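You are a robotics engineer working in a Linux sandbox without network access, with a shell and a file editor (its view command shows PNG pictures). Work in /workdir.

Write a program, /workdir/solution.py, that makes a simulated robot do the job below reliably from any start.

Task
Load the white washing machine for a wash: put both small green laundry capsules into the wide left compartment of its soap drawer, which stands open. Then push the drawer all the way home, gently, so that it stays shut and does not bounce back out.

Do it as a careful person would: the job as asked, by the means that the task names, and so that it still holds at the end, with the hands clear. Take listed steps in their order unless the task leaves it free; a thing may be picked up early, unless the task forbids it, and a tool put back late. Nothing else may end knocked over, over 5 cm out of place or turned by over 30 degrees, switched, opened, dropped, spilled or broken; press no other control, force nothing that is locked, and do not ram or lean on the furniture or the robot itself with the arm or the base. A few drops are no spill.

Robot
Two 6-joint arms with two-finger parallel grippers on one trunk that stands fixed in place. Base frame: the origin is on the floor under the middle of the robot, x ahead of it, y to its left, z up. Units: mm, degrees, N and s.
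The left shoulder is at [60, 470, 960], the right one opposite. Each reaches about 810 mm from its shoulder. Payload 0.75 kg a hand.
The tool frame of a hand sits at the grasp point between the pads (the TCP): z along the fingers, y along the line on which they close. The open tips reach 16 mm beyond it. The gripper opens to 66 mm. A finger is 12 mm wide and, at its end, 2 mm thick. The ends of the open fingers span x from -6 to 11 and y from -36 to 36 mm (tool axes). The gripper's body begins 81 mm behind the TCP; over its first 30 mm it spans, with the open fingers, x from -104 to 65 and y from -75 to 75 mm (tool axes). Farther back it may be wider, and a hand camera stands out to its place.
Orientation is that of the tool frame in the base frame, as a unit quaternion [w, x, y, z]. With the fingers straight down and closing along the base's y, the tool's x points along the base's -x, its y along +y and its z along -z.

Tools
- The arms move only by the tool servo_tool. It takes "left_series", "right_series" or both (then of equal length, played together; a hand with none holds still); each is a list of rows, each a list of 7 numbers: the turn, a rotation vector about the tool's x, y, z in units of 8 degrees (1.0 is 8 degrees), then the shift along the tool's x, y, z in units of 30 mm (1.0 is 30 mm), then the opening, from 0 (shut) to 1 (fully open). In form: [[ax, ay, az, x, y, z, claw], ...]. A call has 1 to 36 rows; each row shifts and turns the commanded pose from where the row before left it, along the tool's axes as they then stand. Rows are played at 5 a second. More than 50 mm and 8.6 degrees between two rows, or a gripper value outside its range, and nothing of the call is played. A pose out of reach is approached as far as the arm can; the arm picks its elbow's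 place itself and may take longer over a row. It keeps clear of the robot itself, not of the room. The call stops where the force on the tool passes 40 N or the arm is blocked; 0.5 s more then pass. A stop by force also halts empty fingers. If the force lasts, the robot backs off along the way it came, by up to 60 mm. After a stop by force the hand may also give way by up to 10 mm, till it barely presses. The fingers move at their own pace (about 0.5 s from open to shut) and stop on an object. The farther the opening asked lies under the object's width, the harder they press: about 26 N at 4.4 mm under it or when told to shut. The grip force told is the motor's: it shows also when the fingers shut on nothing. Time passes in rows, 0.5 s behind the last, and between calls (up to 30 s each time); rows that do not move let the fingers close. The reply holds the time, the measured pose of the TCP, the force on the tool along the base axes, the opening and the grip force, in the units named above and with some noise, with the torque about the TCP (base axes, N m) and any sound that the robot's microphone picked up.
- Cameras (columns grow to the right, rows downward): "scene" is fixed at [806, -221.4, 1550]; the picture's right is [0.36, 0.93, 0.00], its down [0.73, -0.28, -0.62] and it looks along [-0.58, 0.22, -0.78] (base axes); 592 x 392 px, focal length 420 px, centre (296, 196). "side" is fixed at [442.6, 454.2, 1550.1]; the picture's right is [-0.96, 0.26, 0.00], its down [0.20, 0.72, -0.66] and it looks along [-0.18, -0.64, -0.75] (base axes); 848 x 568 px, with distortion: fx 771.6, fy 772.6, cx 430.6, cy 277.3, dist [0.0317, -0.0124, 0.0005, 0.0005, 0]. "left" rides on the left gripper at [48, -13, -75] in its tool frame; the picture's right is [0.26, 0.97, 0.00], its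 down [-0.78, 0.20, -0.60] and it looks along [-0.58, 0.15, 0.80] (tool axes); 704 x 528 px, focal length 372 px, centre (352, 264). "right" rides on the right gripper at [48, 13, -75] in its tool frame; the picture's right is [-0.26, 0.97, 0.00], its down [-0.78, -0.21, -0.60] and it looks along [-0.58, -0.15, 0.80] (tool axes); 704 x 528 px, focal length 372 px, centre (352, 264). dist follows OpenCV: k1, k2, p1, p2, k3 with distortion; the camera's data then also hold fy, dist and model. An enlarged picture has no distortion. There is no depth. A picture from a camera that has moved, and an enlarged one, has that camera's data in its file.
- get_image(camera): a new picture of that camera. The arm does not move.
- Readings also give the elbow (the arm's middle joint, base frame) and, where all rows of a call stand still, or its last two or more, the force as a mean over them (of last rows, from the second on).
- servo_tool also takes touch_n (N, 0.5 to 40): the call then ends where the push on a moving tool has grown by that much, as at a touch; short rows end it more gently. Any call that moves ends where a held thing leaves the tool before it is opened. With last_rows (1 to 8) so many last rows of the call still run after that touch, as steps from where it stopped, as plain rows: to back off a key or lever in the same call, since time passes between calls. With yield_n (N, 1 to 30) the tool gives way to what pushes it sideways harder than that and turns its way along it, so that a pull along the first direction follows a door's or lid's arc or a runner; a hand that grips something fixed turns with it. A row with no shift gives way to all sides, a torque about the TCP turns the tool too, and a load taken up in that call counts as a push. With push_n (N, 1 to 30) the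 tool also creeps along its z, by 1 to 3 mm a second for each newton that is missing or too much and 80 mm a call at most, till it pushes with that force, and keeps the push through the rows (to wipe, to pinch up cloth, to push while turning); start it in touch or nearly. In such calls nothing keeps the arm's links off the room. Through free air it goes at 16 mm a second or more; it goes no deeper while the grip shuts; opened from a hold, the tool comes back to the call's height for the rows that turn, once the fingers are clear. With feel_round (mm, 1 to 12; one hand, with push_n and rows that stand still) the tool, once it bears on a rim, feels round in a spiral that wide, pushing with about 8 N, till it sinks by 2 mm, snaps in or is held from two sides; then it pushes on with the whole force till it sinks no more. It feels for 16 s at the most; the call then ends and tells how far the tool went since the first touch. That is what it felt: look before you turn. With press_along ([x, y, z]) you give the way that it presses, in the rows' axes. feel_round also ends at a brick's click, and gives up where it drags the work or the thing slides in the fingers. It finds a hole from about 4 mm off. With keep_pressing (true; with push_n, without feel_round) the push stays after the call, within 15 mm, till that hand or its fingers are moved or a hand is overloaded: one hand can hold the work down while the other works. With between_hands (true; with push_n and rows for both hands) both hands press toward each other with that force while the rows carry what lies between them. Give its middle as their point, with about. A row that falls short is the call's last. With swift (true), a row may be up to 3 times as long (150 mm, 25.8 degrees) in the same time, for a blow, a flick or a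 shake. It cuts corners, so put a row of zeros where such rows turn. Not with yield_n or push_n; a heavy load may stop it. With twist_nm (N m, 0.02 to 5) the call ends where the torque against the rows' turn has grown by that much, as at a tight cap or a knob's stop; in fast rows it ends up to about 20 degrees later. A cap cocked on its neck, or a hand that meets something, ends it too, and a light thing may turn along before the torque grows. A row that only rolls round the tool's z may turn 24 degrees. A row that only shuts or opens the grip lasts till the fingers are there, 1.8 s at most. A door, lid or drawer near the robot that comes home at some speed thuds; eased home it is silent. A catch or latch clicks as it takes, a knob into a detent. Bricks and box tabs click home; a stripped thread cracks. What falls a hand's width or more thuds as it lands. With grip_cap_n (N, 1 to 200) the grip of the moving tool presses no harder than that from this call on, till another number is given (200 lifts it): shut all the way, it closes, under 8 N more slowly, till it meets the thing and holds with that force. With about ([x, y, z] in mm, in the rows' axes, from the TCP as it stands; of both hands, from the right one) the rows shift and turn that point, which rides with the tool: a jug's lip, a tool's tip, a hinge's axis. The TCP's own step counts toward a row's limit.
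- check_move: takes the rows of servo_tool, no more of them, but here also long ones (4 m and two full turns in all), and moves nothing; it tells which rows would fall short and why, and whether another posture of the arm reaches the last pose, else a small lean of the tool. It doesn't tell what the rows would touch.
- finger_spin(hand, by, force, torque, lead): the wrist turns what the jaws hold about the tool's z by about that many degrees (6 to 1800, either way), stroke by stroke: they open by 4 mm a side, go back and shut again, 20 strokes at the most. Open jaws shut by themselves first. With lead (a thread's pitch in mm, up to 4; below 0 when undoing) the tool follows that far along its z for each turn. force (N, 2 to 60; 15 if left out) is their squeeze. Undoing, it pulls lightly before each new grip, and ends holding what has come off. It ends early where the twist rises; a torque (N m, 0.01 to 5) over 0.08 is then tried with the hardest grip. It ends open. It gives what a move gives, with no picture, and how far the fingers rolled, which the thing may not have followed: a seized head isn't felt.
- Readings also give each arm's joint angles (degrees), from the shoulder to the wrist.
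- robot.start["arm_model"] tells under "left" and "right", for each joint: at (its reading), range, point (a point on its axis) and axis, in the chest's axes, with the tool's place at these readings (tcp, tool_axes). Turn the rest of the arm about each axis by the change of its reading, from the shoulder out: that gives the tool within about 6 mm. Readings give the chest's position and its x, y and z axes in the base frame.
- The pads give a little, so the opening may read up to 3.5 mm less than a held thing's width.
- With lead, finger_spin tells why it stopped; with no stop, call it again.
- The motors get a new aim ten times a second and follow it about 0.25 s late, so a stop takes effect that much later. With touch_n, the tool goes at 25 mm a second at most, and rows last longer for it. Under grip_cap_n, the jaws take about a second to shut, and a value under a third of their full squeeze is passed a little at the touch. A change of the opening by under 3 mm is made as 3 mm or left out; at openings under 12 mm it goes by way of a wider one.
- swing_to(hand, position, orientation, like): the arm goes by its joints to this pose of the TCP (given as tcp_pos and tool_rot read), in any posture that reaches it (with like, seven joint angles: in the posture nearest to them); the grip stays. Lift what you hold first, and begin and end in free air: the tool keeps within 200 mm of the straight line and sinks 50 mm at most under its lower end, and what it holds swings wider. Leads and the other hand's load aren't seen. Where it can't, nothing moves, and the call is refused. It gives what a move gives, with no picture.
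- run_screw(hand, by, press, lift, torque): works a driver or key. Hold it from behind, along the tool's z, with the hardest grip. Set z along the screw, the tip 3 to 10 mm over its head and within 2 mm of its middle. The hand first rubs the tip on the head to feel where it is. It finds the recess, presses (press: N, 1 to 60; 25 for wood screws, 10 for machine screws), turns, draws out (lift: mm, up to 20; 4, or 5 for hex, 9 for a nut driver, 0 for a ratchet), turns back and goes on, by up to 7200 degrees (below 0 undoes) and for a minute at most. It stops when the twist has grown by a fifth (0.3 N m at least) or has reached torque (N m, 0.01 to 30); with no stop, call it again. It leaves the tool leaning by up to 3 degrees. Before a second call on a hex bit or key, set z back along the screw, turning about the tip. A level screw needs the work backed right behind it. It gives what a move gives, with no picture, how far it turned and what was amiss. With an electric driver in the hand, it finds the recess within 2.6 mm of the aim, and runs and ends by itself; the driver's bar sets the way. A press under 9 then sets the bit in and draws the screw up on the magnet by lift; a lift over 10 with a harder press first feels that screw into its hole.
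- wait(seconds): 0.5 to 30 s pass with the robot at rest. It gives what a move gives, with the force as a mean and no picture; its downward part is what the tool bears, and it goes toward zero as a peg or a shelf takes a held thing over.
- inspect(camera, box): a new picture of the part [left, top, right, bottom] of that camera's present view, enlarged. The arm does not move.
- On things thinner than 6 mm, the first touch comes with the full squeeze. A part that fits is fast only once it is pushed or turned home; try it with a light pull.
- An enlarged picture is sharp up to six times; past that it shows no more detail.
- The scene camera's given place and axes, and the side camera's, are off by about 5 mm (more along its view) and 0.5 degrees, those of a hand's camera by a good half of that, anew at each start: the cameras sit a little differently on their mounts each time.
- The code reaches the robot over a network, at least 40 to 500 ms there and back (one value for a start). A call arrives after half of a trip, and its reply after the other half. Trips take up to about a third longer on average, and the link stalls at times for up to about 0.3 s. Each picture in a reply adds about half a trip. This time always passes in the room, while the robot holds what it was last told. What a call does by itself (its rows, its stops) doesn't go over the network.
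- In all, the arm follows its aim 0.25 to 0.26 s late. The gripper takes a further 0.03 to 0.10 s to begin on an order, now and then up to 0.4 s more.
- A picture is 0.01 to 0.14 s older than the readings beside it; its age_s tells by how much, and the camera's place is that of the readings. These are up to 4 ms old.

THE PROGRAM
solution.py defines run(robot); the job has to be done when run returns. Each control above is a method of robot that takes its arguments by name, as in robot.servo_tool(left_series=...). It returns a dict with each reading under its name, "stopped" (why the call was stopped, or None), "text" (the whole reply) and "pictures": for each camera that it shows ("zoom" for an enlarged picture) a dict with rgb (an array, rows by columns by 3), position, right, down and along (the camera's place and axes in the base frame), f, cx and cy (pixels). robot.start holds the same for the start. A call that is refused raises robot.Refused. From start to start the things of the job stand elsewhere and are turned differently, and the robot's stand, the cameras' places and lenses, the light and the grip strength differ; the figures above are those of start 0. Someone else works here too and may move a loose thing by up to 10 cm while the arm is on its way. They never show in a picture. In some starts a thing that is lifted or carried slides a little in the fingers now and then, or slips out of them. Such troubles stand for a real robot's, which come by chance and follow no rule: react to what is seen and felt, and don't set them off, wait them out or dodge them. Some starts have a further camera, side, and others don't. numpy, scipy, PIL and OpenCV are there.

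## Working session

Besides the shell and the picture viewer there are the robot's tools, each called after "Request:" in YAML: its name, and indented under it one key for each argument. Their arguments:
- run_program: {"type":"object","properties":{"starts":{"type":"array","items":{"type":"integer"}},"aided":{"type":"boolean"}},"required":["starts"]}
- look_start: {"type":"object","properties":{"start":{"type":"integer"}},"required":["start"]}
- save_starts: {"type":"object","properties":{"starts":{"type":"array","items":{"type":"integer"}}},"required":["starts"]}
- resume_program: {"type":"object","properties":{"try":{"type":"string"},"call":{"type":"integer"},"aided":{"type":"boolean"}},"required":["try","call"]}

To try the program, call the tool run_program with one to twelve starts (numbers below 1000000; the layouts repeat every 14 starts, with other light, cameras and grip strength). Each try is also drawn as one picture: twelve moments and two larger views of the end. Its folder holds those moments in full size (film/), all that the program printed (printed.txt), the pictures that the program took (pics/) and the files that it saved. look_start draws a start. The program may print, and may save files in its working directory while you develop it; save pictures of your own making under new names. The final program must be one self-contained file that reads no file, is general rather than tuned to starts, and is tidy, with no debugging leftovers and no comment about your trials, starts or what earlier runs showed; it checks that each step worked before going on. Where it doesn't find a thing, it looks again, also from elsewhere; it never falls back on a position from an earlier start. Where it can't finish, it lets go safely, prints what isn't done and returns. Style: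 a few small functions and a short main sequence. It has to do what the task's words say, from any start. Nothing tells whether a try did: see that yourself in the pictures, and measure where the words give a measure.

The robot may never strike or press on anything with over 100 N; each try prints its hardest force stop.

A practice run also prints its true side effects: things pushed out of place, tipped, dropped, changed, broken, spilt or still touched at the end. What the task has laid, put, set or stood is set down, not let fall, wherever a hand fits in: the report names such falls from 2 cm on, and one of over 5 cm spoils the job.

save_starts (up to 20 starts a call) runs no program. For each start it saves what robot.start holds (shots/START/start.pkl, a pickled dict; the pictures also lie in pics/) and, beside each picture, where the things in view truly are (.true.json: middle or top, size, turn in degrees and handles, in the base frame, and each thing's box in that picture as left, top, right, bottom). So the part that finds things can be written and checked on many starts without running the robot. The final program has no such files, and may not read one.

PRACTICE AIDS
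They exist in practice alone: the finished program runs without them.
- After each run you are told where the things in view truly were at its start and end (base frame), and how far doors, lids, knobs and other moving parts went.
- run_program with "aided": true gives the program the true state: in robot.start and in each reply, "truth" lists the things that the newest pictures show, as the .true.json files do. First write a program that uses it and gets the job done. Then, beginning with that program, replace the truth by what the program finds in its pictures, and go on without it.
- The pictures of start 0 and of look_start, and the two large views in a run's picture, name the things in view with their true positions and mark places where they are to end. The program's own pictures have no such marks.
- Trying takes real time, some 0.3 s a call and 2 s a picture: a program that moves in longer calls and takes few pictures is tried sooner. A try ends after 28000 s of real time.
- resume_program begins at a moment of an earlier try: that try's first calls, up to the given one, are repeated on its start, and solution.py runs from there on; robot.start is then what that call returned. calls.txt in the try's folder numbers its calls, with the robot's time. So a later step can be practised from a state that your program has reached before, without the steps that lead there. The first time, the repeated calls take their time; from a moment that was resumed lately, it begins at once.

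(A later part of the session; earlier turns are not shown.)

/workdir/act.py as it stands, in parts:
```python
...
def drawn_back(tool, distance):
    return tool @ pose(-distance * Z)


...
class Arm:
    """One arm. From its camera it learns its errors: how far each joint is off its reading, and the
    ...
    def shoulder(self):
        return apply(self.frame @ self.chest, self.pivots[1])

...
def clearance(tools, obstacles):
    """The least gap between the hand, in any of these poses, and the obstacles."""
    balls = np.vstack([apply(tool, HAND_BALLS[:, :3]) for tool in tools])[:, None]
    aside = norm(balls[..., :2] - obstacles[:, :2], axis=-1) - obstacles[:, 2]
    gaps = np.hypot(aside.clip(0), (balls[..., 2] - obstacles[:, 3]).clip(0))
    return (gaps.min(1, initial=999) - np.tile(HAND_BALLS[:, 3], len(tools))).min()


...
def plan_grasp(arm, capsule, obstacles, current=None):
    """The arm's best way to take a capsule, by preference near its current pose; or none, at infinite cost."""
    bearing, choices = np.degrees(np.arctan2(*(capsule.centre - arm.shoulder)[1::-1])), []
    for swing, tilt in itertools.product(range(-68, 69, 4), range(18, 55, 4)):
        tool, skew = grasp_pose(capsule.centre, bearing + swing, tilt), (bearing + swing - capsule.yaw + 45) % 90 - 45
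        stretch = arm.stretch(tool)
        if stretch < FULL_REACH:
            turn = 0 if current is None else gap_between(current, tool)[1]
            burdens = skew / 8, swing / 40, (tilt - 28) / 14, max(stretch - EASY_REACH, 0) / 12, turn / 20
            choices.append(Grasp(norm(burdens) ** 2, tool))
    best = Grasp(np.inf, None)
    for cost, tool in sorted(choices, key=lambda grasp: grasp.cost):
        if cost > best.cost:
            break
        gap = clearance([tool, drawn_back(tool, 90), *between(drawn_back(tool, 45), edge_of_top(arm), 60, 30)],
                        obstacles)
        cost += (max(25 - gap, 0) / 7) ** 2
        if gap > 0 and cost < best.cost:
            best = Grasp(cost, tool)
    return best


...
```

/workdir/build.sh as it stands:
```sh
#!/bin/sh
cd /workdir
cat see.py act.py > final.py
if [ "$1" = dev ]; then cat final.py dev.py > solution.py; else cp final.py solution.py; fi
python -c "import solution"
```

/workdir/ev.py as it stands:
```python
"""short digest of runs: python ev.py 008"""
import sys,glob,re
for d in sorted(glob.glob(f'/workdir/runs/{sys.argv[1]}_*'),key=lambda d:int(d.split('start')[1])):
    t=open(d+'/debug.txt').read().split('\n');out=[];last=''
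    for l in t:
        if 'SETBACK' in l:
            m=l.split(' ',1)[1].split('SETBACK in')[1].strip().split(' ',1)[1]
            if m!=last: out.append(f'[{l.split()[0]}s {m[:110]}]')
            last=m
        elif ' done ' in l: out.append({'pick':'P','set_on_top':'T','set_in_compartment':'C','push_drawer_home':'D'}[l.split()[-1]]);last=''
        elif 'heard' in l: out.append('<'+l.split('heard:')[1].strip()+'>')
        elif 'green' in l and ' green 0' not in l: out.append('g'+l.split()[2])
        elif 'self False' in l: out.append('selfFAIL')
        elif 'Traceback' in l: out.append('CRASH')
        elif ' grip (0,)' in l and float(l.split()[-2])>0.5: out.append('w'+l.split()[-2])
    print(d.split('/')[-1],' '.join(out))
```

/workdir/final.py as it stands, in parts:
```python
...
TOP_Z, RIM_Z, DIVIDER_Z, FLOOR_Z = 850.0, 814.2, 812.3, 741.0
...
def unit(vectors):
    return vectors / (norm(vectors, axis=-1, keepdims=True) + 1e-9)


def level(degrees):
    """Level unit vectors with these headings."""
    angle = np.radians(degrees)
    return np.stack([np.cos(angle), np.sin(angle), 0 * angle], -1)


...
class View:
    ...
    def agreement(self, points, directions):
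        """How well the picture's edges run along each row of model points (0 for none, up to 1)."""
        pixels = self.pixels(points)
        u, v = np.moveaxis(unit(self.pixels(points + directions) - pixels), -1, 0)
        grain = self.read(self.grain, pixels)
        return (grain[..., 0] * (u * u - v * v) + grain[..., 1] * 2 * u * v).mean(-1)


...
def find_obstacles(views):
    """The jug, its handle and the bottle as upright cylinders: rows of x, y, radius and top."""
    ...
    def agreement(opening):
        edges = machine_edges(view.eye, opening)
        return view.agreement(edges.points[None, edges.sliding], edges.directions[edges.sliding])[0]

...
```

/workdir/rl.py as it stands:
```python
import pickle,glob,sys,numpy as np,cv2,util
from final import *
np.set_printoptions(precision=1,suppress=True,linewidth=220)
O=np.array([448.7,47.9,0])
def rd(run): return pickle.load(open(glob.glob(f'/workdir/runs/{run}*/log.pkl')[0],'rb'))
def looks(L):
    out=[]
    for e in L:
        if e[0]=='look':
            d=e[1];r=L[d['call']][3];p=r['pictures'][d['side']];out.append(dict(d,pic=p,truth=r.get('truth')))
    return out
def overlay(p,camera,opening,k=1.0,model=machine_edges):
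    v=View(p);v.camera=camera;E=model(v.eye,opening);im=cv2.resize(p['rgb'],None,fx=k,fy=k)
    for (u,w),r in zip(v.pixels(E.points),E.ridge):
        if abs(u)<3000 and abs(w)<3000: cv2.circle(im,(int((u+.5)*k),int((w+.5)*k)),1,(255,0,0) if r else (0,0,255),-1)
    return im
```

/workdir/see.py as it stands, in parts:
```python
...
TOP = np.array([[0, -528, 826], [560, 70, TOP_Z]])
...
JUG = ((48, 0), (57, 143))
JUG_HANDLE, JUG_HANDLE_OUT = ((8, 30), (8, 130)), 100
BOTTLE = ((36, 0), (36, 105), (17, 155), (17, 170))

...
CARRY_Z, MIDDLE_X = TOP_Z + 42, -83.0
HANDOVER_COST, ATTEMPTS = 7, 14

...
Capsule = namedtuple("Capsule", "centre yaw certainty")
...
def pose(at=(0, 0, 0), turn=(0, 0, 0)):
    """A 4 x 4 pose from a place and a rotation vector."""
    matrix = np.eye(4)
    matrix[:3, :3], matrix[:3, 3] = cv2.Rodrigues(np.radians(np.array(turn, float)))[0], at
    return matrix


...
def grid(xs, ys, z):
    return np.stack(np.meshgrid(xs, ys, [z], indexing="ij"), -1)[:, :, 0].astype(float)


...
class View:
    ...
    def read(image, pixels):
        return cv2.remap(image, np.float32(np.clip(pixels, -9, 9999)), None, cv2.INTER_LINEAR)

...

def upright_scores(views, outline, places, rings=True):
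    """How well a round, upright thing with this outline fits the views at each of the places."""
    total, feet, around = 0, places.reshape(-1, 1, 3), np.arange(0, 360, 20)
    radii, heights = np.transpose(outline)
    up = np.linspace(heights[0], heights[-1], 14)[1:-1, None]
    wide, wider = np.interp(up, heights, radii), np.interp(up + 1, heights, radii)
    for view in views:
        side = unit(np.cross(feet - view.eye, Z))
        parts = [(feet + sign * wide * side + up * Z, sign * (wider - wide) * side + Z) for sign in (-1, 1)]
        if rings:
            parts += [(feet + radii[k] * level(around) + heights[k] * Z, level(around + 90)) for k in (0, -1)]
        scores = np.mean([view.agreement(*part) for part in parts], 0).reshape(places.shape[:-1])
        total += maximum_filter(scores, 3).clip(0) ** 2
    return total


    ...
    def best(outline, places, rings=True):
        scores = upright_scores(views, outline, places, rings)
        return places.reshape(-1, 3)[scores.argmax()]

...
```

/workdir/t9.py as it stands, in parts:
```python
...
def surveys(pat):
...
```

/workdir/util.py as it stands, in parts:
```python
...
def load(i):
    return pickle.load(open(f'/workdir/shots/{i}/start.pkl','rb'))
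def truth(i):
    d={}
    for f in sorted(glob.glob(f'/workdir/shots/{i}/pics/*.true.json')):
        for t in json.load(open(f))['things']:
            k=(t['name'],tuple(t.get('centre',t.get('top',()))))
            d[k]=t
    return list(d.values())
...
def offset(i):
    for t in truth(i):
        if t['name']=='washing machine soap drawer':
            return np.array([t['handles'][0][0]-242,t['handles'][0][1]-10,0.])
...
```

Request:
run_program:
  starts: [31,35,38,39,40,41]
  aided: true

```text
start 31: the program ran to its end; ended at 165 s after 85 calls; force stops 0; side effects: none; picture: runs/011_start31/film.png
truly, at the start (base frame, mm): laundry capsule middle [625.0, 59.0, 859.0], turned 147.0 degrees; washing machine soap drawer inside top [420.0, 99.0, 741.0], turned -90.0 degrees; laundry capsule middle [569.0, -68.0, 859.0], turned -55.0 degrees; washing machine soap drawer middle [397.0, 56.0, 770.0], slid to 180.0 (shut 0.0, open 200.0); washing machine program dial middle [486.0, -125.0, 776.0], turned to 0.0 degrees (shut 0.0, open 315.0); tumble dryer start button middle [474.0, 245.0, 760.0], slid to -0.0 (shut 0.0, open 2.0); washing machine power button middle [494.0, -280.0, 760.0], slid to -0.0 (shut 0.0, open 2.0); powder scale tare button middle [574.0, 325.0, 869.0], slid to -0.0 (shut 0.0, open 2.0); washing machine start button middle [494.0, -385.0, 760.0], slid to -0.0 (shut 0.0, open 2.0); open detergent bottle middle [720.0, -250.0, 935.0], turned -90.0 degrees; monday lid middle [421.0, -479.0, 857.0], turned to -0.0 degrees (shut 0.0, open 100.0)
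truly, at the end (base frame, mm): laundry capsule middle [565.0, 107.0, 750.0], turned -85.0 degrees; washing machine soap drawer middle [577.0, 56.0, 770.0], slid to -0.0 (shut 0.0, open 200.0); monday lid middle [421.0, -479.0, 857.0], turned to -0.0 degrees (shut 0.0, open 100.0); tuesday lid middle [421.0, -510.0, 857.0], turned to -0.0 degrees (shut 0.0, open 100.0); wednesday lid middle [421.0, -541.0, 857.0], turned to -0.0 degrees (shut 0.0, open 100.0); thursday lid middle [421.0, -572.0, 857.0], turned to -0.0 degrees (shut 0.0, open 100.0); pill organiser middle [425.0, -572.0, 845.0], turned -90.0 degrees; friday lid middle [421.0, -603.0, 857.0], turned to -0.0 degrees (shut 0.0, open 100.0); powder scale tare button middle [574.0, 325.0, 869.0], slid to -0.0 (shut 0.0, open 2.0); saturday lid middle [421.0, -634.0, 857.0], turned to -0.0 degrees (shut 0.0, open 100.0); calcium tablet middle [526.0, -530.0, 842.0], turned -90.0 degrees; calcium tablet middle [515.0, -559.0, 842.0], turned -90.0 degrees; washing machine start button middle [494.0, -385.0, 760.0], slid to -0.0 (shut 0.0, open 2.0); pill dish middle [535.0, -550.0, 842.0], turned -90.0 degrees; sunday lid middle [421.0, -665.0, 857.0], turned to -0.0 degrees (shut 0.0, open 100.0); washing machine power button middle [494.0, -280.0, 760.0], slid to -0.0 (shut 0.0, open 2.0)
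truly, parts that move: washing machine soap drawer slides from 0 (shut) to 200 (open) mm: 180 at the start, -0 to 180 on the way, -0 at the end; washing machine program dial turns from 0 (shut) to 315 (open) degrees: 0 at the start, 0 to 0 on the way, 0 at the end; tumble dryer start button slides from 0 (shut) to 2 (open) mm: -0 at the start, -0 to -0 on the way, -0 at the end; washing machine power button slides from 0 (shut) to 2 (open) mm: -0 at the start, -0 to -0 on the way, -0 at the end; powder scale tare button slides from 0 (shut) to 2 (open) mm: -0 at the start, -0 to -0 on the way, -0 at the end; washing machine start button slides from 0 (shut) to 2 (open) mm: -0 at the start, -0 to -0 on the way, -0 at the end; monday lid turns from 0 (shut) to 100 (open) degrees: -0 at the start, -0 to -0 on the way, -0 at the end; tumble dryer program dial turns from 0 (shut) to 315 (open) degrees: 0 at the start, 0 to 0 on the way, 0 at the end
Done: both capsules are in the wide compartment and the drawer is shut.

start 35: the program ran to its end; ended at 177 s after 90 calls; force stops 0; side effects: none; picture: runs/011_start35/film.png
truly, at the start (base frame, mm): laundry capsule middle [679.0, 133.0, 859.0], turned -3.0 degrees; washing machine soap drawer inside top [370.0, 149.0, 741.0], turned -90.0 degrees; laundry capsule middle [509.0, -15.0, 859.0], turned -107.0 degrees; washing machine soap drawer middle [347.0, 106.0, 770.0], slid to 180.0 (shut 0.0, open 200.0); washing machine program dial middle [436.0, -75.0, 776.0], turned to 0.0 degrees (shut 0.0, open 315.0); washing machine power button middle [444.0, -230.0, 760.0], slid to -0.0 (shut 0.0, open 2.0); open detergent bottle middle [670.0, -200.0, 935.0], turned -90.0 degrees;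 powder scale tare button middle [524.0, 375.0, 869.0], slid to -0.0 (shut 0.0, open 2.0); washing machine start button middle [444.0, -335.0, 760.0], slid to -0.0 (shut 0.0, open 2.0); tumble dryer start button middle [424.0, 295.0, 760.0], slid to -0.0 (shut 0.0, open 2.0); measuring jug middle [750.0, -50.0, 922.0], turned -90.0 degrees; monday lid middle [371.0, -429.0, 857.0], turned to -0.0 degrees (shut 0.0, open 100.0); tumble dryer power button middle [424.0, 400.0, 760.0], slid to -0.0 (shut 0.0, open 2.0); tuesday lid middle [371.0, -460.0, 857.0], turned to -0.0 degrees (shut 0.0, open 100.0)
truly, at the end (base frame, mm): laundry capsule middle [520.0, 156.0, 750.0], turned -101.0 degrees; laundry capsule middle [574.0, 146.0, 750.0], turned 178.0 degrees; washing machine soap drawer middle [527.0, 106.0, 770.0], slid to -0.0 (shut 0.0, open 200.0); monday lid middle [371.0, -429.0, 857.0], turned to -0.0 degrees (shut 0.0, open 100.0); tuesday lid middle [371.0, -460.0, 857.0], turned to -0.0 degrees (shut 0.0, open 100.0); wednesday lid middle [371.0, -491.0, 857.0], turned to -0.0 degrees (shut 0.0, open 100.0); thursday lid middle [371.0, -522.0, 857.0], turned to -0.0 degrees (shut 0.0, open 100.0); pill organiser middle [375.0, -522.0, 845.0], turned -90.0 degrees; friday lid middle [371.0, -553.0, 857.0], turned to -0.0 degrees (shut 0.0, open 100.0); saturday lid middle [371.0, -584.0, 857.0], turned to -0.0 degrees (shut 0.0, open 100.0); powder scale tare button middle [524.0, 375.0, 869.0], slid to -0.0 (shut 0.0, open 2.0); calcium tablet middle [476.0, -480.0, 842.0], turned -90.0 degrees; calcium tablet middle [465.0, -509.0, 842.0], turned -90.0 degrees; pill dish middle [485.0, -500.0, 842.0], turned -90.0 degrees; sunday lid middle [371.0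, -615.0, 857.0], turned to -0.0 degrees (shut 0.0, open 100.0); vitamin tablet middle [505.0, -491.0, 842.0], turned -90.0 degrees
truly, parts that move: washing machine soap drawer slides from 0 (shut) to 200 (open) mm: 180 at the start, -0 to 180 on the way, -0 at the end; washing machine program dial turns from 0 (shut) to 315 (open) degrees: 0 at the start, 0 to 0 on the way, 0 at the end; washing machine power button slides from 0 (shut) to 2 (open) mm: -0 at the start, -0 to -0 on the way, -0 at the end; powder scale tare button slides from 0 (shut) to 2 (open) mm: -0 at the start, -0 to -0 on the way, -0 at the end; washing machine start button slides from 0 (shut) to 2 (open) mm: -0 at the start, -0 to -0 on the way, -0 at the end; tumble dryer start button slides from 0 (shut) to 2 (open) mm: -0 at the start, -0 to -0 on the way, -0 at the end; monday lid turns from 0 (shut) to 100 (open) degrees: -0 at the start, -0 to -0 on the way, -0 at the end; tumble dryer power button slides from 0 (shut) to 2 (open) mm: -0 at the start, -0 to -0 on the way, -0 at the end
Done: both capsules are in the wide compartment and the drawer is shut.

start 38: the program ran to its end; ended at 222 s after 119 calls; force stops 0; side effects: none; picture: runs/011_start38/film.png
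truly, at the start (base frame, mm): laundry capsule middle [648.0, 78.0, 859.0], turned 132.0 degrees; washing machine soap drawer inside top [370.0, 49.0, 741.0], turned -90.0 degrees; laundry capsule middle [517.0, -147.0, 859.0], turned 144.0 degrees; washing machine soap drawer middle [347.0, 5.0, 770.0], slid to 180.0 (shut 0.0, open 200.0); powder scale tare button middle [524.0, 275.0, 869.0], slid to -0.0 (shut 0.0, open 2.0); tumble dryer start button middle [424.0, 195.0, 760.0], slid to -0.0 (shut 0.0, open 2.0); washing machine program dial middle [436.0, -175.0, 776.0], turned to 0.0 degrees (shut 0.0, open 315.0); tumble dryer power button middle [424.0, 300.0, 760.0], slid to -0.0 (shut 0.0, open 2.0); washing machine power button middle [444.0, -330.0, 760.0], slid to -0.0 (shut 0.0, open 2.0); measuring jug middle [674.0, -110.0, 922.0], turned -90.0 degrees; powder scale middle [610.0, 330.0, 859.0], turned -90.0 degrees; open detergent bottle middle [670.0, -300.0, 935.0], turned -90.0 degrees; monday lid middle [371.0, -529.0, 857.0], turned to -0.0 degrees (shut 0.0, open 100.0); tumble dryer program dial middle [416.0, 455.0, 776.0], turned to 0.0 degrees (shut 0.0, open 315.0); tuesday lid middle [371.0, -560.0, 857.0], turned to -0.0 degrees (shut 0.0, open 100.0)
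truly, at the end (base frame, mm): laundry capsule middle [570.0, 55.0, 750.0], turned 103.0 degrees; laundry capsule middle [520.0, 51.0, 750.0], turned 85.0 degrees; washing machine soap drawer middle [527.0, 5.0, 770.0], slid to -0.0 (shut 0.0, open 200.0); monday lid middle [371.0, -529.0, 857.0], turned to -0.0 degrees (shut 0.0, open 100.0); tuesday lid middle [371.0, -560.0, 857.0], turned to -0.0 degrees (shut 0.0, open 100.0); wednesday lid middle [371.0, -591.0, 857.0], turned to -0.0 degrees (shut 0.0, open 100.0); tumble dryer program dial middle [416.0, 455.0, 776.0], turned to 0.0 degrees (shut 0.0, open 315.0); powder scale tare button middle [524.0, 275.0, 869.0], slid to -0.0 (shut 0.0, open 2.0); thursday lid middle [371.0, -622.0, 857.0], turned to -0.0 degrees (shut 0.0, open 100.0); pill organiser middle [375.0, -622.0, 845.0], turned -90.0 degrees; washing machine power button middle [444.0, -330.0, 760.0], slid to -0.0 (shut 0.0, open 2.0); washing machine start button middle [444.0, -435.0, 760.0], slid to -0.0 (shut 0.0, open 2.0); calcium tablet middle [476.0, -580.0, 842.0], turned -90.0 degrees; friday lid middle [371.0, -653.0, 857.0], turned to -0.0 degrees (shut 0.0, open 100.0); calcium tablet middle [465.0, -609.0, 842.0], turned -90.0 degrees; pill dish middle [485.0, -600.0, 842.0], turned -90.0 degrees
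truly, parts that move: washing machine soap drawer slides from 0 (shut) to 200 (open) mm: 180 at the start, -0 to 180 on the way, -0 at the end; powder scale tare button slides from 0 (shut) to 2 (open) mm: -0 at the start, -0 to -0 on the way, -0 at the end; tumble dryer start button slides from 0 (shut) to 2 (open) mm: -0 at the start, -0 to -0 on the way, -0 at the end; washing machine program dial turns from 0 (shut) to 315 (open) degrees: 0 at the start, 0 to 0 on the way, 0 at the end; tumble dryer power button slides from 0 (shut) to 2 (open) mm: -0 at the start, -0 to -0 on the way, -0 at the end; washing machine power button slides from 0 (shut) to 2 (open) mm: -0 at the start, -0 to -0 on the way, -0 at the end; monday lid turns from 0 (shut) to 100 (open) degrees: -0 at the start, -0 to -0 on the way, -0 at the end; tumble dryer program dial turns from 0 (shut) to 315 (open) degrees: 0 at the start, 0 to 0 on the way, 0 at the end
Done: both capsules are in the wide compartment and the drawer is shut.

start 39: the program ran to its end; ended at 155 s after 83 calls; force stops 0; side effects: none; picture: runs/011_start39/film.png
truly, at the start (base frame, mm): laundry capsule middle [647.0, 165.0, 859.0], turned -100.0 degrees; washing machine soap drawer inside top [370.0, 149.0, 741.0], turned -90.0 degrees; laundry capsule middle [544.0, -46.0, 859.0], turned 1.0 degrees; washing machine soap drawer middle [347.0, 105.0, 770.0], slid to 180.0 (shut 0.0, open 200.0); powder scale tare button middle [524.0, 375.0, 869.0], slid to -0.0 (shut 0.0, open 2.0); tumble dryer start button middle [424.0, 295.0, 760.0], slid to -0.0 (shut 0.0, open 2.0); washing machine program dial middle [436.0, -75.0, 776.0], turned to 0.0 degrees (shut 0.0, open 315.0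); tumble dryer power button middle [424.0, 400.0, 760.0], slid to -0.0 (shut 0.0, open 2.0); powder scale middle [610.0, 430.0, 859.0], turned -90.0 degrees; washing machine power button middle [444.0, -230.0, 760.0], slid to -0.0 (shut 0.0, open 2.0); monday lid middle [371.0, -429.0, 857.0], turned to -0.0 degrees (shut 0.0, open 100.0); tumble dryer program dial middle [416.0, 555.0, 776.0], turned to 0.0 degrees (shut 0.0, open 315.0); open detergent bottle middle [670.0, -200.0, 935.0], turned -90.0 degrees; tuesday lid middle [371.0, -460.0, 857.0], turned to -0.0 degrees (shut 0.0, open 100.0)
truly, at the end (base frame, mm): laundry capsule middle [569.0, 154.0, 750.0], turned -175.0 degrees; laundry capsule middle [518.0, 156.0, 750.0], turned -4.0 degrees; washing machine soap drawer middle [527.0, 105.0, 770.0], slid to -0.0 (shut 0.0, open 200.0); monday lid middle [371.0, -429.0, 857.0], turned to -0.0 degrees (shut 0.0, open 100.0); tuesday lid middle [371.0, -460.0, 857.0], turned to -0.0 degrees (shut 0.0, open 100.0); wednesday lid middle [371.0, -491.0, 857.0], turned to -0.0 degrees (shut 0.0, open 100.0); thursday lid middle [371.0, -522.0, 857.0], turned to -0.0 degrees (shut 0.0, open 100.0); pill organiser middle [375.0, -522.0, 845.0], turned -90.0 degrees; friday lid middle [371.0, -553.0, 857.0], turned to -0.0 degrees (shut 0.0, open 100.0); saturday lid middle [371.0, -584.0, 857.0], turned to -0.0 degrees (shut 0.0, open 100.0); calcium tablet middle [476.0, -480.0, 842.0], turned -90.0 degrees; powder scale tare button middle [524.0, 375.0, 869.0], slid to -0.0 (shut 0.0, open 2.0); calcium tablet middle [465.0, -509.0, 842.0], turned -90.0 degrees; pill dish middle [485.0, -500.0, 842.0], turned -90.0 degrees; sunday lid middle [371.0,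 -615.0, 857.0], turned to -0.0 degrees (shut 0.0, open 100.0); vitamin tablet middle [505.0, -492.0, 842.0], turned -90.0 degrees
truly, parts that move: washing machine soap drawer slides from 0 (shut) to 200 (open) mm: 180 at the start, -0 to 180 on the way, -0 at the end; powder scale tare button slides from 0 (shut) to 2 (open) mm: -0 at the start, -0 to -0 on the way, -0 at the end; tumble dryer start button slides from 0 (shut) to 2 (open) mm: -0 at the start, -0 to -0 on the way, -0 at the end; washing machine program dial turns from 0 (shut) to 315 (open) degrees: 0 at the start, 0 to 0 on the way, 0 at the end; tumble dryer power button slides from 0 (shut) to 2 (open) mm: -0 at the start, -0 to -0 on the way, -0 at the end; washing machine power button slides from 0 (shut) to 2 (open) mm: -0 at the start, -0 to -0 on the way, -0 at the end; monday lid turns from 0 (shut) to 100 (open) degrees: -0 at the start, -0 to -0 on the way, -0 at the end; tumble dryer program dial turns from 0 (shut) to 315 (open) degrees: 0 at the start, 0 to 0 on the way, 0 at the end
Done: both capsules are in the wide compartment and the drawer is shut.

start 40: the program ran to its end; ended at 152 s after 81 calls; force stops 0; side effects: none; picture: runs/011_start40/film.png
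truly, at the start (base frame, mm): laundry capsule middle [552.0, 115.0, 859.0], turned 143.0 degrees; washing machine soap drawer inside top [370.0, 99.0, 741.0], turned -90.0 degrees; laundry capsule middle [501.0, -68.0, 859.0], turned 142.0 degrees; washing machine soap drawer middle [347.0, 55.0, 770.0], slid to 180.0 (shut 0.0, open 200.0); washing machine program dial middle [436.0, -125.0, 776.0], turned to 0.0 degrees (shut 0.0, open 315.0); powder scale tare button middle [524.0, 325.0, 869.0], slid to -0.0 (shut 0.0, open 2.0); tumble dryer start button middle [424.0, 245.0, 760.0], slid to -0.0 (shut 0.0, open 2.0); tumble dryer power button middle [424.0, 350.0, 760.0], slid to -0.0 (shut 0.0, open 2.0); measuring jug middle [662.0, -60.0, 922.0], turned -90.0 degrees; washing machine power button middle [444.0, -280.0, 760.0], slid to -0.0 (shut 0.0, open 2.0); powder scale middle [610.0, 380.0, 859.0], turned -90.0 degrees; open detergent bottle middle [670.0, -250.0, 935.0], turned -90.0 degrees; tumble dryer program dial middle [416.0, 505.0, 776.0], turned to 0.0 degrees (shut 0.0, open 315.0); washing machine start button middle [444.0, -385.0, 760.0], slid to -0.0 (shut 0.0, open 2.0); monday lid middle [371.0, -479.0, 857.0], turned to -0.0 degrees (shut 0.0, open 100.0)
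truly, at the end (base frame, mm): laundry capsule middle [572.0, 99.0, 750.0], turned 96.0 degrees; laundry capsule middle [522.0, 101.0, 750.0], turned 86.0 degrees; washing machine soap drawer middle [527.0, 55.0, 770.0], slid to -0.0 (shut 0.0, open 200.0); monday lid middle [371.0, -479.0, 857.0], turned to -0.0 degrees (shut 0.0, open 100.0); tuesday lid middle [371.0, -510.0, 857.0], turned to -0.0 degrees (shut 0.0, open 100.0); wednesday lid middle [371.0, -541.0, 857.0], turned to -0.0 degrees (shut 0.0, open 100.0); thursday lid middle [371.0, -572.0, 857.0], turned to -0.0 degrees (shut 0.0, open 100.0); powder scale tare button middle [524.0, 325.0, 869.0], slid to -0.0 (shut 0.0, open 2.0); pill organiser middle [375.0, -572.0, 845.0], turned -90.0 degrees; friday lid middle [371.0, -603.0, 857.0], turned to -0.0 degrees (shut 0.0, open 100.0); calcium tablet middle [476.0, -530.0, 842.0], turned -90.0 degrees; tumble dryer program dial middle [416.0, 505.0, 776.0], turned to 0.0 degrees (shut 0.0, open 315.0); calcium tablet middle [465.0, -559.0, 842.0], turned -90.0 degrees; washing machine start button middle [444.0, -385.0, 760.0], slid to -0.0 (shut 0.0, open 2.0); saturday lid middle [371.0, -634.0, 857.0], turned to -0.0 degrees (shut 0.0, open 100.0); pill dish middle [485.0, -550.0, 842.0], turned -90.0 degrees
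truly, parts that move: washing machine soap drawer slides from 0 (shut) to 200 (open) mm: 180 at the start, 0 to 180 on the way, -0 at the end; washing machine program dial turns from 0 (shut) to 315 (open) degrees: 0 at the start, 0 to 0 on the way, 0 at the end; powder scale tare button slides from 0 (shut) to 2 (open) mm: -0 at the start, -0 to -0 on the way, -0 at the end; tumble dryer start button slides from 0 (shut) to 2 (open) mm: -0 at the start, -0 to -0 on the way, -0 at the end; tumble dryer power button slides from 0 (shut) to 2 (open) mm: -0 at the start, -0 to -0 on the way, -0 at the end; washing machine power button slides from 0 (shut) to 2 (open) mm: -0 at the start, -0 to -0 on the way, -0 at the end; tumble dryer program dial turns from 0 (shut) to 315 (open) degrees: 0 at the start, 0 to 0 on the way, 0 at the end; washing machine start button slides from 0 (shut) to 2 (open) mm: -0 at the start, -0 to -0 on the way, -0 at the end
Done: both capsules are in the wide compartment and the drawer is shut.

start 41: the program ran to its end; ended at 240 s after 123 calls; force stops 0; side effects: none; picture: runs/011_start41/film.png
truly, at the start (base frame, mm): laundry capsule middle [624.0, 109.0, 859.0], turned -135.0 degrees; washing machine soap drawer inside top [370.0, 99.0, 741.0], turned -90.0 degrees; laundry capsule middle [577.0, -70.0, 859.0], turned -100.0 degrees; washing machine soap drawer middle [347.0, 56.0, 770.0], slid to 180.0 (shut 0.0, open 200.0); powder scale tare button middle [524.0, 325.0, 869.0], slid to -0.0 (shut 0.0, open 2.0); tumble dryer start button middle [424.0, 245.0, 760.0], slid to -0.0 (shut 0.0, open 2.0); washing machine program dial middle [436.0, -125.0, 776.0], turned to 0.0 degrees (shut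 0.0, open 315.0); powder scale middle [610.0, 380.0, 859.0], turned -90.0 degrees
truly, at the end (base frame, mm): laundry capsule middle [571.0, 102.0, 750.0], turned -180.0 degrees; laundry capsule middle [512.0, 97.0, 750.0], turned -179.0 degrees; washing machine soap drawer middle [527.0, 56.0, 770.0], slid to 0.0 (shut 0.0, open 200.0); monday lid middle [371.0, -479.0, 857.0], turned to -0.0 degrees (shut 0.0, open 100.0); tuesday lid middle [371.0, -510.0, 857.0], turned to -0.0 degrees (shut 0.0, open 100.0); wednesday lid middle [371.0, -541.0, 857.0], turned to -0.0 degrees (shut 0.0, open 100.0); thursday lid middle [371.0, -572.0, 857.0], turned to -0.0 degrees (shut 0.0, open 100.0); pill organiser middle [375.0, -572.0, 845.0], turned -90.0 degrees; powder scale tare button middle [524.0, 325.0, 869.0], slid to -0.0 (shut 0.0, open 2.0); friday lid middle [371.0, -603.0, 857.0], turned to -0.0 degrees (shut 0.0, open 100.0); calcium tablet middle [476.0, -530.0, 842.0], turned -90.0 degrees; calcium tablet middle [465.0, -559.0, 842.0], turned -90.0 degrees; saturday lid middle [371.0, -634.0, 857.0], turned to -0.0 degrees (shut 0.0, open 100.0); washing machine start button middle [444.0, -385.0, 760.0], slid to -0.0 (shut 0.0, open 2.0); pill dish middle [485.0, -550.0, 842.0], turned -90.0 degrees; vitamin tablet middle [505.0, -541.0, 842.0], turned -90.0 degrees
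truly, parts that move: washing machine soap drawer slides from 0 (shut) to 200 (open) mm: 180 at the start, 0 to 180 on the way, 0 at the end; powder scale tare button slides from 0 (shut) to 2 (open) mm: -0 at the start, -0 to -0 on the way, -0 at the end; tumble dryer start button slides from 0 (shut) to 2 (open) mm: -0 at the start, -0 to -0 on the way, -0 at the end; washing machine program dial turns from 0 (shut) to 315 (open) degrees: 0 at the start, 0 to 0 on the way, 0 at the end; tumble dryer program dial turns from 0 (shut) to 315 (open) degrees: 0 at the start, 0 to 0 on the way, 0 at the end; monday lid turns from 0 (shut) to 100 (open) degrees: -0 at the start, -0 to -0 on the way, -0 at the end; tuesday lid turns from 0 (shut) to 100 (open) degrees: -0 at the start, -0 to -0 on the way, -0 at the end; wednesday lid turns from 0 (shut) to 100 (open) degrees: -0 at the start, -0 to -0 on the way, -0 at the end
Done: both capsules are in the wide compartment and the drawer is shut.
```

```bash
cd /workdir && python ev.py 011; grep -h drawer_opening runs/011*/debug.txt
```

```text
011_start31 w32.5 P C g1208 w33.0 P C g2476 <click> D
011_start35 w37.1 P C g1104 w32.3 P C g2228 <click> D
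011_start38 w30.0 P C g1224 selfFAIL w32.9 P T g1236 w29.6 P C g2464 <click> D
011_start39 w35.0 P C g1240 w37.0 P C g2488 <click> D
011_start40 w32.2 P C g1240 w30.2 P C g2476 <click> D
011_start41 w36.3 P C g1280 selfFAIL w30.8 P T g1280 w33.9 P C g2528 <click> D
 157.4   drawer_opening 4.0
 169.4   drawer_opening 4.0
 214.3   drawer_opening 4.0
 148.6   drawer_opening 4.0
 145.0   drawer_opening 4.0
 232.1   drawer_opening 4.0
```

```bash
cd /workdir; grep -h -B2 -A1 'self False' runs/011*/debug.txt | cut -c1-200; cat > t13.py <<'E'
from t9 import *
for d in sorted(glob.glob(f'runs/{sys.argv[1]}*')):
    i=int(d.split('start')[1]);s,L=rd(d[5:]);o=O+util.offset(i%14);P={}
    for e in L:
        if e[0]=='call':
            for t in e[3].get('truth',[]):
                if t['name'] in('laundry capsule','measuring jug','open detergent bottle'):
                    c=(np.array(t['centre'])-o).round().astype(int)
                    if not any(norm(c-p)<4 for p in P.setdefault(t['name'][-6:],[])): P[t['name'][-6:]].append(c)
    print(i,{k:[p.tolist() for p in v] for k,v in P.items()})
E
python t13.py 011; python t9.py '011*'
```

```text
  90.4   self True [ -1.1  -0.1   0.3   1.5   3.3  -0.    9.9  -1.2 179.4] shift [-0.5  0.1 -0.4] support [156 156 156]
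  94.5 #49 r to [ -70. -230. 1020.] err [4.  0.1 1.5] [ 0.2 -0.5 -0.1] F [ -4. -12.  -2.] w 65.9 q [ 62.  -2. 114. -58.  51.  90.]
  94.5   self False [ -1.1  -0.1   0.3   1.5   3.3  -0.    9.9  -1.2 179.4] shift [0. 0. 0.] support [14 14 14]
  97.3 #51 r to [ -70. -230. 1020.] err [0.4 1.8 0.4] [-0.2 -0.2 -0.5] F [-10. -12.  -7.] w 65.9 q [ 51.  -0. 102. -18.  56.  41.]
--
  96.3   self True [ -0.8  -1.    1.    2.7   0.7  -0.    4.4   1.6 179. ] shift [-2.6 -0.8 -1.9] support [159 159 159]
 100.8 #50 r to [ -70. -230. 1020.] err [0.7 2.8 1.1] [ 0.1 -0.1 -0.1] F [ -5. -13.  -3.] w 65.9 q [ 65.   9. 101. -57.  58.  90.]
 100.8   self False [ -0.8  -1.    1.    2.7   0.7  -0.    4.4   1.6 179. ] shift [0. 0. 0.] support [14 14 14]
 103.9 #52 r to [ -70. -230. 1020.] err [-0.7  2.4  0.5] [0.1 0.1 0.1] F [-10. -12.  -5.] w 65.9 q [ 55.   9.  90. -20.  61.  45.]
31 {'apsule': [[126, -39, 859], [70, -166, 859], [111, -30, 885], [113, -32, 893], [-58, -1, 896], [-59, -3, 833], [-60, -3, 828], [-58, -4, 762], [-54, 2, 750], [56, -149, 875], [58, -149, 891], [-108, -2, 901], [-108, -2, 836], [-107, -3, 765], [-114, 9, 750], [67, 2, 750], [7, 9, 750], [116, 2, 750], [56, 9, 750], [120, 2, 750], [60, 9, 750], [64, 9, 750], [124, 2, 750]], 'bottle': [[221, -348, 935]], 'ng jug': [[301, -78, 922]]}
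35 {'apsule': [[230, -15, 859], [60, -163, 859], [53, -157, 891], [49, -159, 897], [-63, -6, 900], [-60, -9, 901], [-59, -7, 893], [-61, -7, 829], [-63, -5, 761], [-55, -2, 750], [212, -10, 884], [210, -15, 893], [-108, 0, 900], [-107, -4, 900], [-111, -2, 832], [-105, -2, 830], [-107, -2, 764], [-109, 8, 750], [16, 8, 750], [70, -2, 750], [63, 8, 750], [117, -2, 750], [67, 8, 750], [121, -2, 750], [71, 8, 750], [125, -2, 750]], 'bottle': [[221, -348, 935]], 'ng jug': [[301, -198, 922]]}
38 {'apsule': [[199, 30, 859], [68, -195, 859], [183, 47, 873], [185, 45, 891], [-58, 2, 901], [-60, -3, 839], [-62, 0, 833], [-61, -2, 765], [-62, 7, 750], [60, -207, 891], [53, -47, 897], [52, -45, 861], [38, -33, 885], [39, -34, 898], [-104, 0, 902], [-109, 3, 895], [-108, 0, 831], [-110, 3, 758], [-108, 3, 750], [63, 7, 750], [14, 3, 750], [111, 7, 750], [61, 3, 750], [116, 7, 750], [66, 3, 750], [120, 7, 750], [70, 3, 750]], 'ng jug': [[225, -158, 922]], 'bottle': [[221, -348, 935]]}
39 {'apsule': [[198, 17, 859], [95, -194, 859], [183, 20, 887], [184, 19, 900], [-61, 3, 898], [-63, -3, 835], [-63, -3, 831], [-61, 0, 760], [-60, 6, 750], [91, -176, 882], [94, -175, 893], [-109, -1, 898], [-110, -3, 833], [-109, -2, 763], [-110, 7, 750], [59, 6, 750], [8, 8, 750], [107, 6, 750], [111, 6, 750], [116, 6, 750], [65, 8, 750], [120, 6, 750], [69, 8, 750]], 'bottle': [[221, -348, 935]], 'ng jug': [[383, -158, 922]]}
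40 {'apsule': [[103, 17, 859], [52, -166, 859], [90, 24, 890], [91, 23, 899], [-57, -1, 897], [-58, -2, 834], [-57, -1, 761], [-57, 1, 750], [35, -155, 877], [37, -156, 897], [-104, -2, 902], [-106, -3, 897], [-108, -2, 826], [-104, -1, 761], [-105, 3, 750], [72, 1, 750], [21, 3, 750], [119, 1, 750], [123, 1, 750]], 'ng jug': [[213, -158, 922]], 'bottle': [[221, -348, 935]]}
41 {'apsule': [[175, 11, 859], [128, -168, 859], [162, 20, 875], [163, 21, 895], [-61, -1, 897], [-61, -4, 835], [-63, -5, 830], [-62, -4, 760], [-59, 4, 750], [133, -169, 859], [121, -189, 872], [126, -189, 894], [52, -109, 902], [50, -108, 896], [50, -107, 862], [52, -105, 859], [41, -95, 880], [43, -97, 900], [-107, -4, 901], [-108, -4, 893], [-109, -4, 828], [-110, -4, 759], [-112, -1, 750], [63, 4, 750], [4, -1, 750], [110, 4, 750], [51, -1, 750], [114, 4, 750], [56, -1, 750], [119, 4, 750], [60, -1, 750]], 'ng jug': [[263, -158, 922]], 'bottle': [[221, -348, 935]]}
31 | b [-6.3 -0.1] j [3.7 4.9] h -81 | b [-1.3 -5.1] j [8.7 4.9] h -84 [301.3 -77.9 922. ] [173.0, 120.0, 145.0]
31 | b [-1.3 -5.1] j [3.7 4.9] h -81 | b [-1.3 -5.1] j [18.7  4.9] h -87 [301.3 -77.9 922. ] [173.0, 120.0, 145.0]
35 | b [ 3.7 -0.1] j [-1.3 14.9] h -75 | b [ 3.7 -0.1] j [-1.3 14.9] h -75 [ 301.3 -197.9  922. ] [173.0, 120.0, 145.0]
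35 | b [ 8.7 -5.1] j [-1.3 14.9] h -72 | b [ 8.7 -5.1] j [-1.3 14.9] h -72 [ 301.3 -197.9  922. ] [173.0, 120.0, 145.0]
38 | b [ 3.7 -0.1] j [ 4.7 14.9] h -78 | b [ 3.7 -5.1] j [ 4.7 14.9] h 6 [ 225.3 -157.9  922. ] [173.0, 120.0, 145.0]
38 | b [-1.3 -0.1] j [ 9.7 14.9] h -81 | b [-1.3 -5.1] j [ 9.7 14.9] h 6 [ 225.3 -157.9  922. ] [173.0, 120.0, 145.0]
38 | b [ 3.7 -0.1] j [ 4.7 14.9] h -78 | b [ 3.7 -5.1] j [ 4.7 14.9] h -153 [ 225.3 -157.9  922. ] [173.0, 120.0, 145.0]
38 | b [-1.3 -0.1] j [ 9.7 14.9] h -81 | b [-1.3 -5.1] j [ 9.7 14.9] h 3 [ 225.3 -157.9  922. ] [173.0, 120.0, 145.0]
39 | b [-1.3 -0.1] j [ 1.7 14.9] h 12 | b [-6.3  4.9] j [1.7 9.9] h 15 [ 383.3 -157.9  922. ] [173.0, 120.0, 145.0]
39 | b [-1.3 -0.1] j [-3.3 14.9] h -93 | b [-11.3  -0.1] j [-3.3  9.9] h -90 [ 383.3 -157.9  922. ] [173.0, 120.0, 145.0]
40 | b [-1.3 -0.1] j [ 6.7 14.9] h 3 | b [-6.3 -0.1] j [1.7 9.9] h 6 [ 213.3 -157.9  922. ] [173.0, 120.0, 145.0]
40 | b [-1.3 -0.1] j [ 6.7 14.9] h 3 | b [ -1.3 -10.1] j [6.7 9.9] h 6 [ 213.3 -157.9  922. ] [173.0, 120.0, 145.0]
41 | b [-1.3 -0.1] j [1.7 9.9] h -69 | b [-1.3 -0.1] j [1.7 9.9] h -75 [ 263.3 -157.9  922. ] [173.0, 120.0, 145.0]
41 | b [-1.3 -5.1] j [1.7 9.9] h -69 | b [-1.3 -5.1] j [1.7 9.9] h -75 [ 263.3 -157.9  922. ] [173.0, 120.0, 145.0]
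41 | b [-1.3 -5.1] j [1.7 9.9] h 57 | b [-1.3 -5.1] j [1.7 9.9] h 57 [ 263.3 -157.9  922. ] [173.0, 120.0, 145.0]
41 | b [-1.3 -0.1] j [1.7 9.9] h -69 | b [-1.3 -0.1] j [1.7 9.9] h -72 [ 263.3 -157.9  922. ] [173.0, 120.0, 145.0]Traceback (most recent call last):
  File "/workdir/t9.py", line 31, in <module>
    util.sheet(ims,'a',2,1)
    ~~~~~~~~~~^^^^^^^^^^^^^
  File "/workdir/util.py", line 37, in sheet
    h=max(i.shape[0] for i in ims);w=max(i.shape[1] for i in ims)
ValueError: max() iterable argument is empty
```

```bash
cd /workdir && cat > t14.py <<'E'
from t9 import *
import final
D=[]
for i,vs,t,T in surveys('011*'):
    for sel in (vs,[v for v in vs if 'dist' not in v.pic]):
        r=find_obstacles(sel);D.append((i,sel,np.r_[r[1,:2],TOP_Z]))
A=np.arange(0,360,3)
def score(views,places,r,z0,z1,mode):
    tot=0;feet=places.reshape(-1,1,3);up=np.linspace(z0,z1,12)[:,None]
    for v in views:
        side=unit(np.cross(feet-v.eye,Z))
        s=np.array([v.agreement(feet+sg*r*side+up*Z,Z+0*side) for sg in(-1,1)])
        s=(s.mean(0) if mode==0 else s.min(0)).reshape(places.shape[:-1])
        tot=tot+maximum_filter(s,3).clip(0)**(2 if mode<2 else 1)
    return tot
for mode in (0,1,2):
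  for out in ((84,),(88,),(92,),(96,)):
    line=f'{mode} {out}'
    for r in (5,7):
      for z0,z1 in((35,125),(50,115)):
        h=[]
        for i,vs,jug in D:
            P=jug+np.array(out)[:,None,None]*level(A)[None]
            h.append(A[score(vs,P,r,z0,z1,mode).max(0).argmax()])
        h=np.array(h);line+=f'  {(abs(h-270)<16).mean():.2f}'
    print(line,h[::2]-360)
E
python t14.py
```

```text
0 (84,)  0.00  0.03  0.44  0.56 [ -96  -96 -348  -81  -90  -93 -147  -93 -339  -75 -246 -243  -81  -81 -294  -81]
0 (88,)  0.06  0.09  0.50  0.56 [ -90  -90 -348  -78  -87  -90 -150  -93 -342 -345 -243 -354  -81  -81 -297  -81]
0 (92,)  0.12  0.16  0.56  0.69 [ -87  -87 -351  -75  -84  -87  -93  -87 -342  -90 -354 -354  -78  -78 -300  -78]
0 (96,)  0.12  0.31  0.56  0.66 [ -84  -84 -351  -75  -78  -84  -87  -84  -93  -90  -78 -357 -177 -177 -300  -75]
1 (84,)  0.09  0.12  0.47  0.53 [ -93  -93 -345 -345  -87  -90 -294  -90 -339 -339  -90  -90  -84  -81 -294  -81]
1 (88,)  0.06  0.12  0.47  0.59 [ -93  -90 -348  -78  -84  -87 -297  -87 -342  -81  -87  -87  -81 -165 -297  -78]
1 (92,)  0.12  0.22  0.56  0.59 [ -87  -87 -351 -348  -81  -84 -300  -84 -342 -342  -84 -354  -78  -78 -297  -78]
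1 (96,)  0.12  0.25  0.50  0.62 [ -84  -84 -351 -351  -78  -84  -87  -84  -93  -90 -249 -249 -177 -177 -300  -75]
2 (84,)  0.06  0.03  0.50  0.62 [ -93  -93 -345 -345  -87  -90 -147  -90 -339  -84  -90  -90  -84  -81 -294  -81]
2 (88,)  0.12  0.16  0.44  0.69 [ -90  -90 -348  -78  -87  -87 -297  -90  -84  -81  -87  -96  -81  -81 -297  -78]
2 (92,)  0.25  0.19  0.47  0.62 [ -87  -87 -348 -348  -81  -87  -93 -351 -342  -90  -84 -354  -78  -78 -297  -78]
2 (96,)  0.25  0.25  0.53  0.72 [ -84  -84 -351 -351  -78  -84 -102  -84  -93  -90  -81 -354  -75  -75 -300  -75]
```

```bash
cd /workdir && python - <<'E'
def sub(path, pairs):
    s=open(path).read()
    for a,b in pairs:
        assert s.count(a)==1,(a,s.count(a))
        s=s.replace(a,b)
    open(path,'w').write(s)
s=open('see.py').read()
old=s[s.index('def upright_scores'):]
sub('see.py',[(old,'''def find_upright(views, outline):
    """The place on the top where a round, upright thing with this outline fits the views best."""
    places = grid(np.arange(50, 500, 5), np.arange(TOP[0, 1] + 45, TOP[1, 1] - 40, 5), TOP_Z)
    total, feet, around = 0, places.reshape(-1, 1, 3), np.arange(0, 360, 20)
    radii, heights = np.transpose(outline)
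    up = np.linspace(heights[0], heights[-1], 14)[1:-1, None]
    wide, wider = np.interp(up, heights, radii), np.interp(up + 1, heights, radii)
    rings = [(feet + radii[k] * level(around) + heights[k] * Z, level(around + 90)) for k in (0, -1)]
    for view in views:
        side = unit(np.cross(feet - view.eye, Z))
        flanks = [(feet + sign * wide * side + up * Z, sign * (wider - wide) * side + Z) for sign in (-1, 1)]
        scores = np.mean([view.agreement(*part) for part in flanks + rings], 0).reshape(places.shape[:2])
        total += maximum_filter(scores, 3).clip(0) ** 2
    return feet[total.argmax(), 0]


def find_obstacles(views):
    """The jug and the bottle as upright cylinders: rows of x, y, radius and top."""
    return np.array([[*find_upright(views, outline)[:2], np.max(outline, 0)[0] + 6, TOP_Z + outline[-1][1]]
                     for outline in (JUG, BOTTLE)])
'''),
('JUG_HANDLE, JUG_HANDLE_OUT = ((8, 30), (8, 130)), 100\n',''),
('HANDOVER_COST, ATTEMPTS = 7, 14','MARGIN = 40.0  # The gap sought between hand and obstacles; it has room for the jug\'s handle.\nHANDOVER_COST, ATTEMPTS = 7, 14'),
])
sub('act.py',[('cost += (max(25 - gap, 0) / 7) ** 2','cost += (max(MARGIN - gap, 0) / 10) ** 2')])
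E
./build.sh dev; cat > t15.py <<'E'
from rl import *
import final,types
JUGS={0:None,1:(301,-158),2:(383,-158),3:(301,-78),4:(301,-95),5:(223,-158),6:(225,-158),7:(301,-198),8:(246,-158),9:(383,-204),10:(225,-158),11:(383,-158),12:(213,-158),13:(263,-158)}
rng=np.random.default_rng(0)
def arms(i):
    R=types.SimpleNamespace(start=util.load(i));A=[Arm(R,s) for s in('left','right')]
    for a in A: a.machine=pose(O+util.offset(i))
    return sorted(A,key=lambda a:abs(a.shoulder[1]))
def decide(A,c,obs):
    g=[plan_grasp(a,c,obs) for a in A];k=0 if g[0].cost<g[1].cost+HANDOVER_COST else 1
    return k,g[k]
if __name__=='__main__':
  res=[]
  for i in range(14):
    A=arms(i);o=O+util.offset(i);j=np.array(JUGS[i] or (301,-158))+[0,17]
    caps=[(np.array(t['centre'])-o,t) for t in util.truth(i) if t['name']=='laundry capsule']
    obs=np.array([[*j,63,993],[221,-348,42,1020]]);true=np.array([[*j,57,995],[j[0],j[1]+55,12,995],[j[0],j[1]-88,13,980],[j[0],j[1]-68,13,985],[221,-348,36,1020]])
    line=f'{i}'
    for p,t in caps:
        yaw=t['yaw_degrees'] if 'yaw_degrees' in t else [v for k,v in t.items() if 'turn' in k or 'yaw' in k][0]
        k,g=decide(A,Capsule(p,yaw,1),obs)
        line+=f' | {p[:2]} {"PH"[k]} cost {g.cost:.1f} gap {clearance([g.tool,drawn_back(g.tool,45)],true):.0f}'
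        for n in range(int(sys.argv[1])):
            q=p+rng.uniform(30,100)*level(rng.uniform(0,360))
            if q[0]<25 or q[1]>48 or (norm(true[:,:2]-q[:2],axis=1)-true[:,2]).min()<35: continue
            k,g=decide(A,Capsule(q,rng.uniform(0,180),1),obs)
            res.append((i,*q[:2],g.cost,np.nan if g.tool is None else clearance([g.tool,drawn_back(g.tool,45)],true)))
    print(line)
  res=np.array(res);print(len(res),'unreachable',np.isinf(res[:,3]).sum(),'touch',(res[:,4]<0).sum(),'close',(res[:,4]<8).sum())
  print(res[np.isinf(res[:,3])|(res[:,4]<0)])
E
time python t15.py 10
```

```text
0 | [112.3 -56.9] P cost 4.3 gap 136 | [  95.3 -250.9] H cost 0.2 gap 67
1 | [ 119.3 -160.9] H cost 2.4 gap 53 | [  71.3 -282.9] H cost 0.6 gap 59
2 | [226.3 -81.9] P cost 4.1 gap 97 | [  97.3 -250.9] P cost 0.2 gap 63
3 | [126.3 -38.9] P cost 0.8 gap 87 | [  70.3 -165.9] P cost 3.7 gap 136
4 | [183.3 -14.9] P cost 4.3 gap 49 | [ 145.3 -235.9] H cost 2.7 gap 65
5 | [154.3 -26.9] P cost 2.1 gap 39 | [ 106.3 -246.9] H cost 0.3 gap 50
6 | [166.3   4.1] P cost 0.2 gap 44 | [ 110.3 -192.9] H cost 1.8 gap 38
7 | [230.3 -14.9] P cost 2.2 gap 83 | [  60.3 -162.9] P cost 0.8 gap 142
8 | [133.3  28.1] P cost 0.4 gap 90 | [  44.3 -110.9] P cost 0.3 gap 95
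9 | [255.3   0.1] P cost 1.1 gap 138 | [ 215.3 -179.9] P cost 2.6 gap 90
10 | [199.3  30.1] P cost 1.4 gap 84 | [  68.3 -194.9] H cost 0.3 gap 51
11 | [198.3  17.1] P cost 0.2 gap 135 | [  95.3 -193.9] P cost 5.4 gap 142
12 | [103.3  17.1] P cost 0.0 gap 74 | [  52.3 -165.9] P cost 0.9 gap 72
13 | [175.3  11.1] P cost 0.3 gap 77 | [ 128.3 -167.9] H cost 2.0 gap 50
216 unreachable 7 touch 0 close 0
[[   2.   313.3  -43.6    inf    nan]
 [   6.   254.5  -41.7    inf    nan]
 [   7.   298.9  -33.3    inf    nan]
 [   9.   333.8  -58.7    inf    nan]
 [   9.   256.2 -253.6    inf    nan]
 [   9.   246.8 -216.8    inf    nan]
 [  10.   284.9   42.3    inf    nan]]
real	0m17.671s
user	0m17.713s
sys	0m0.101s
```

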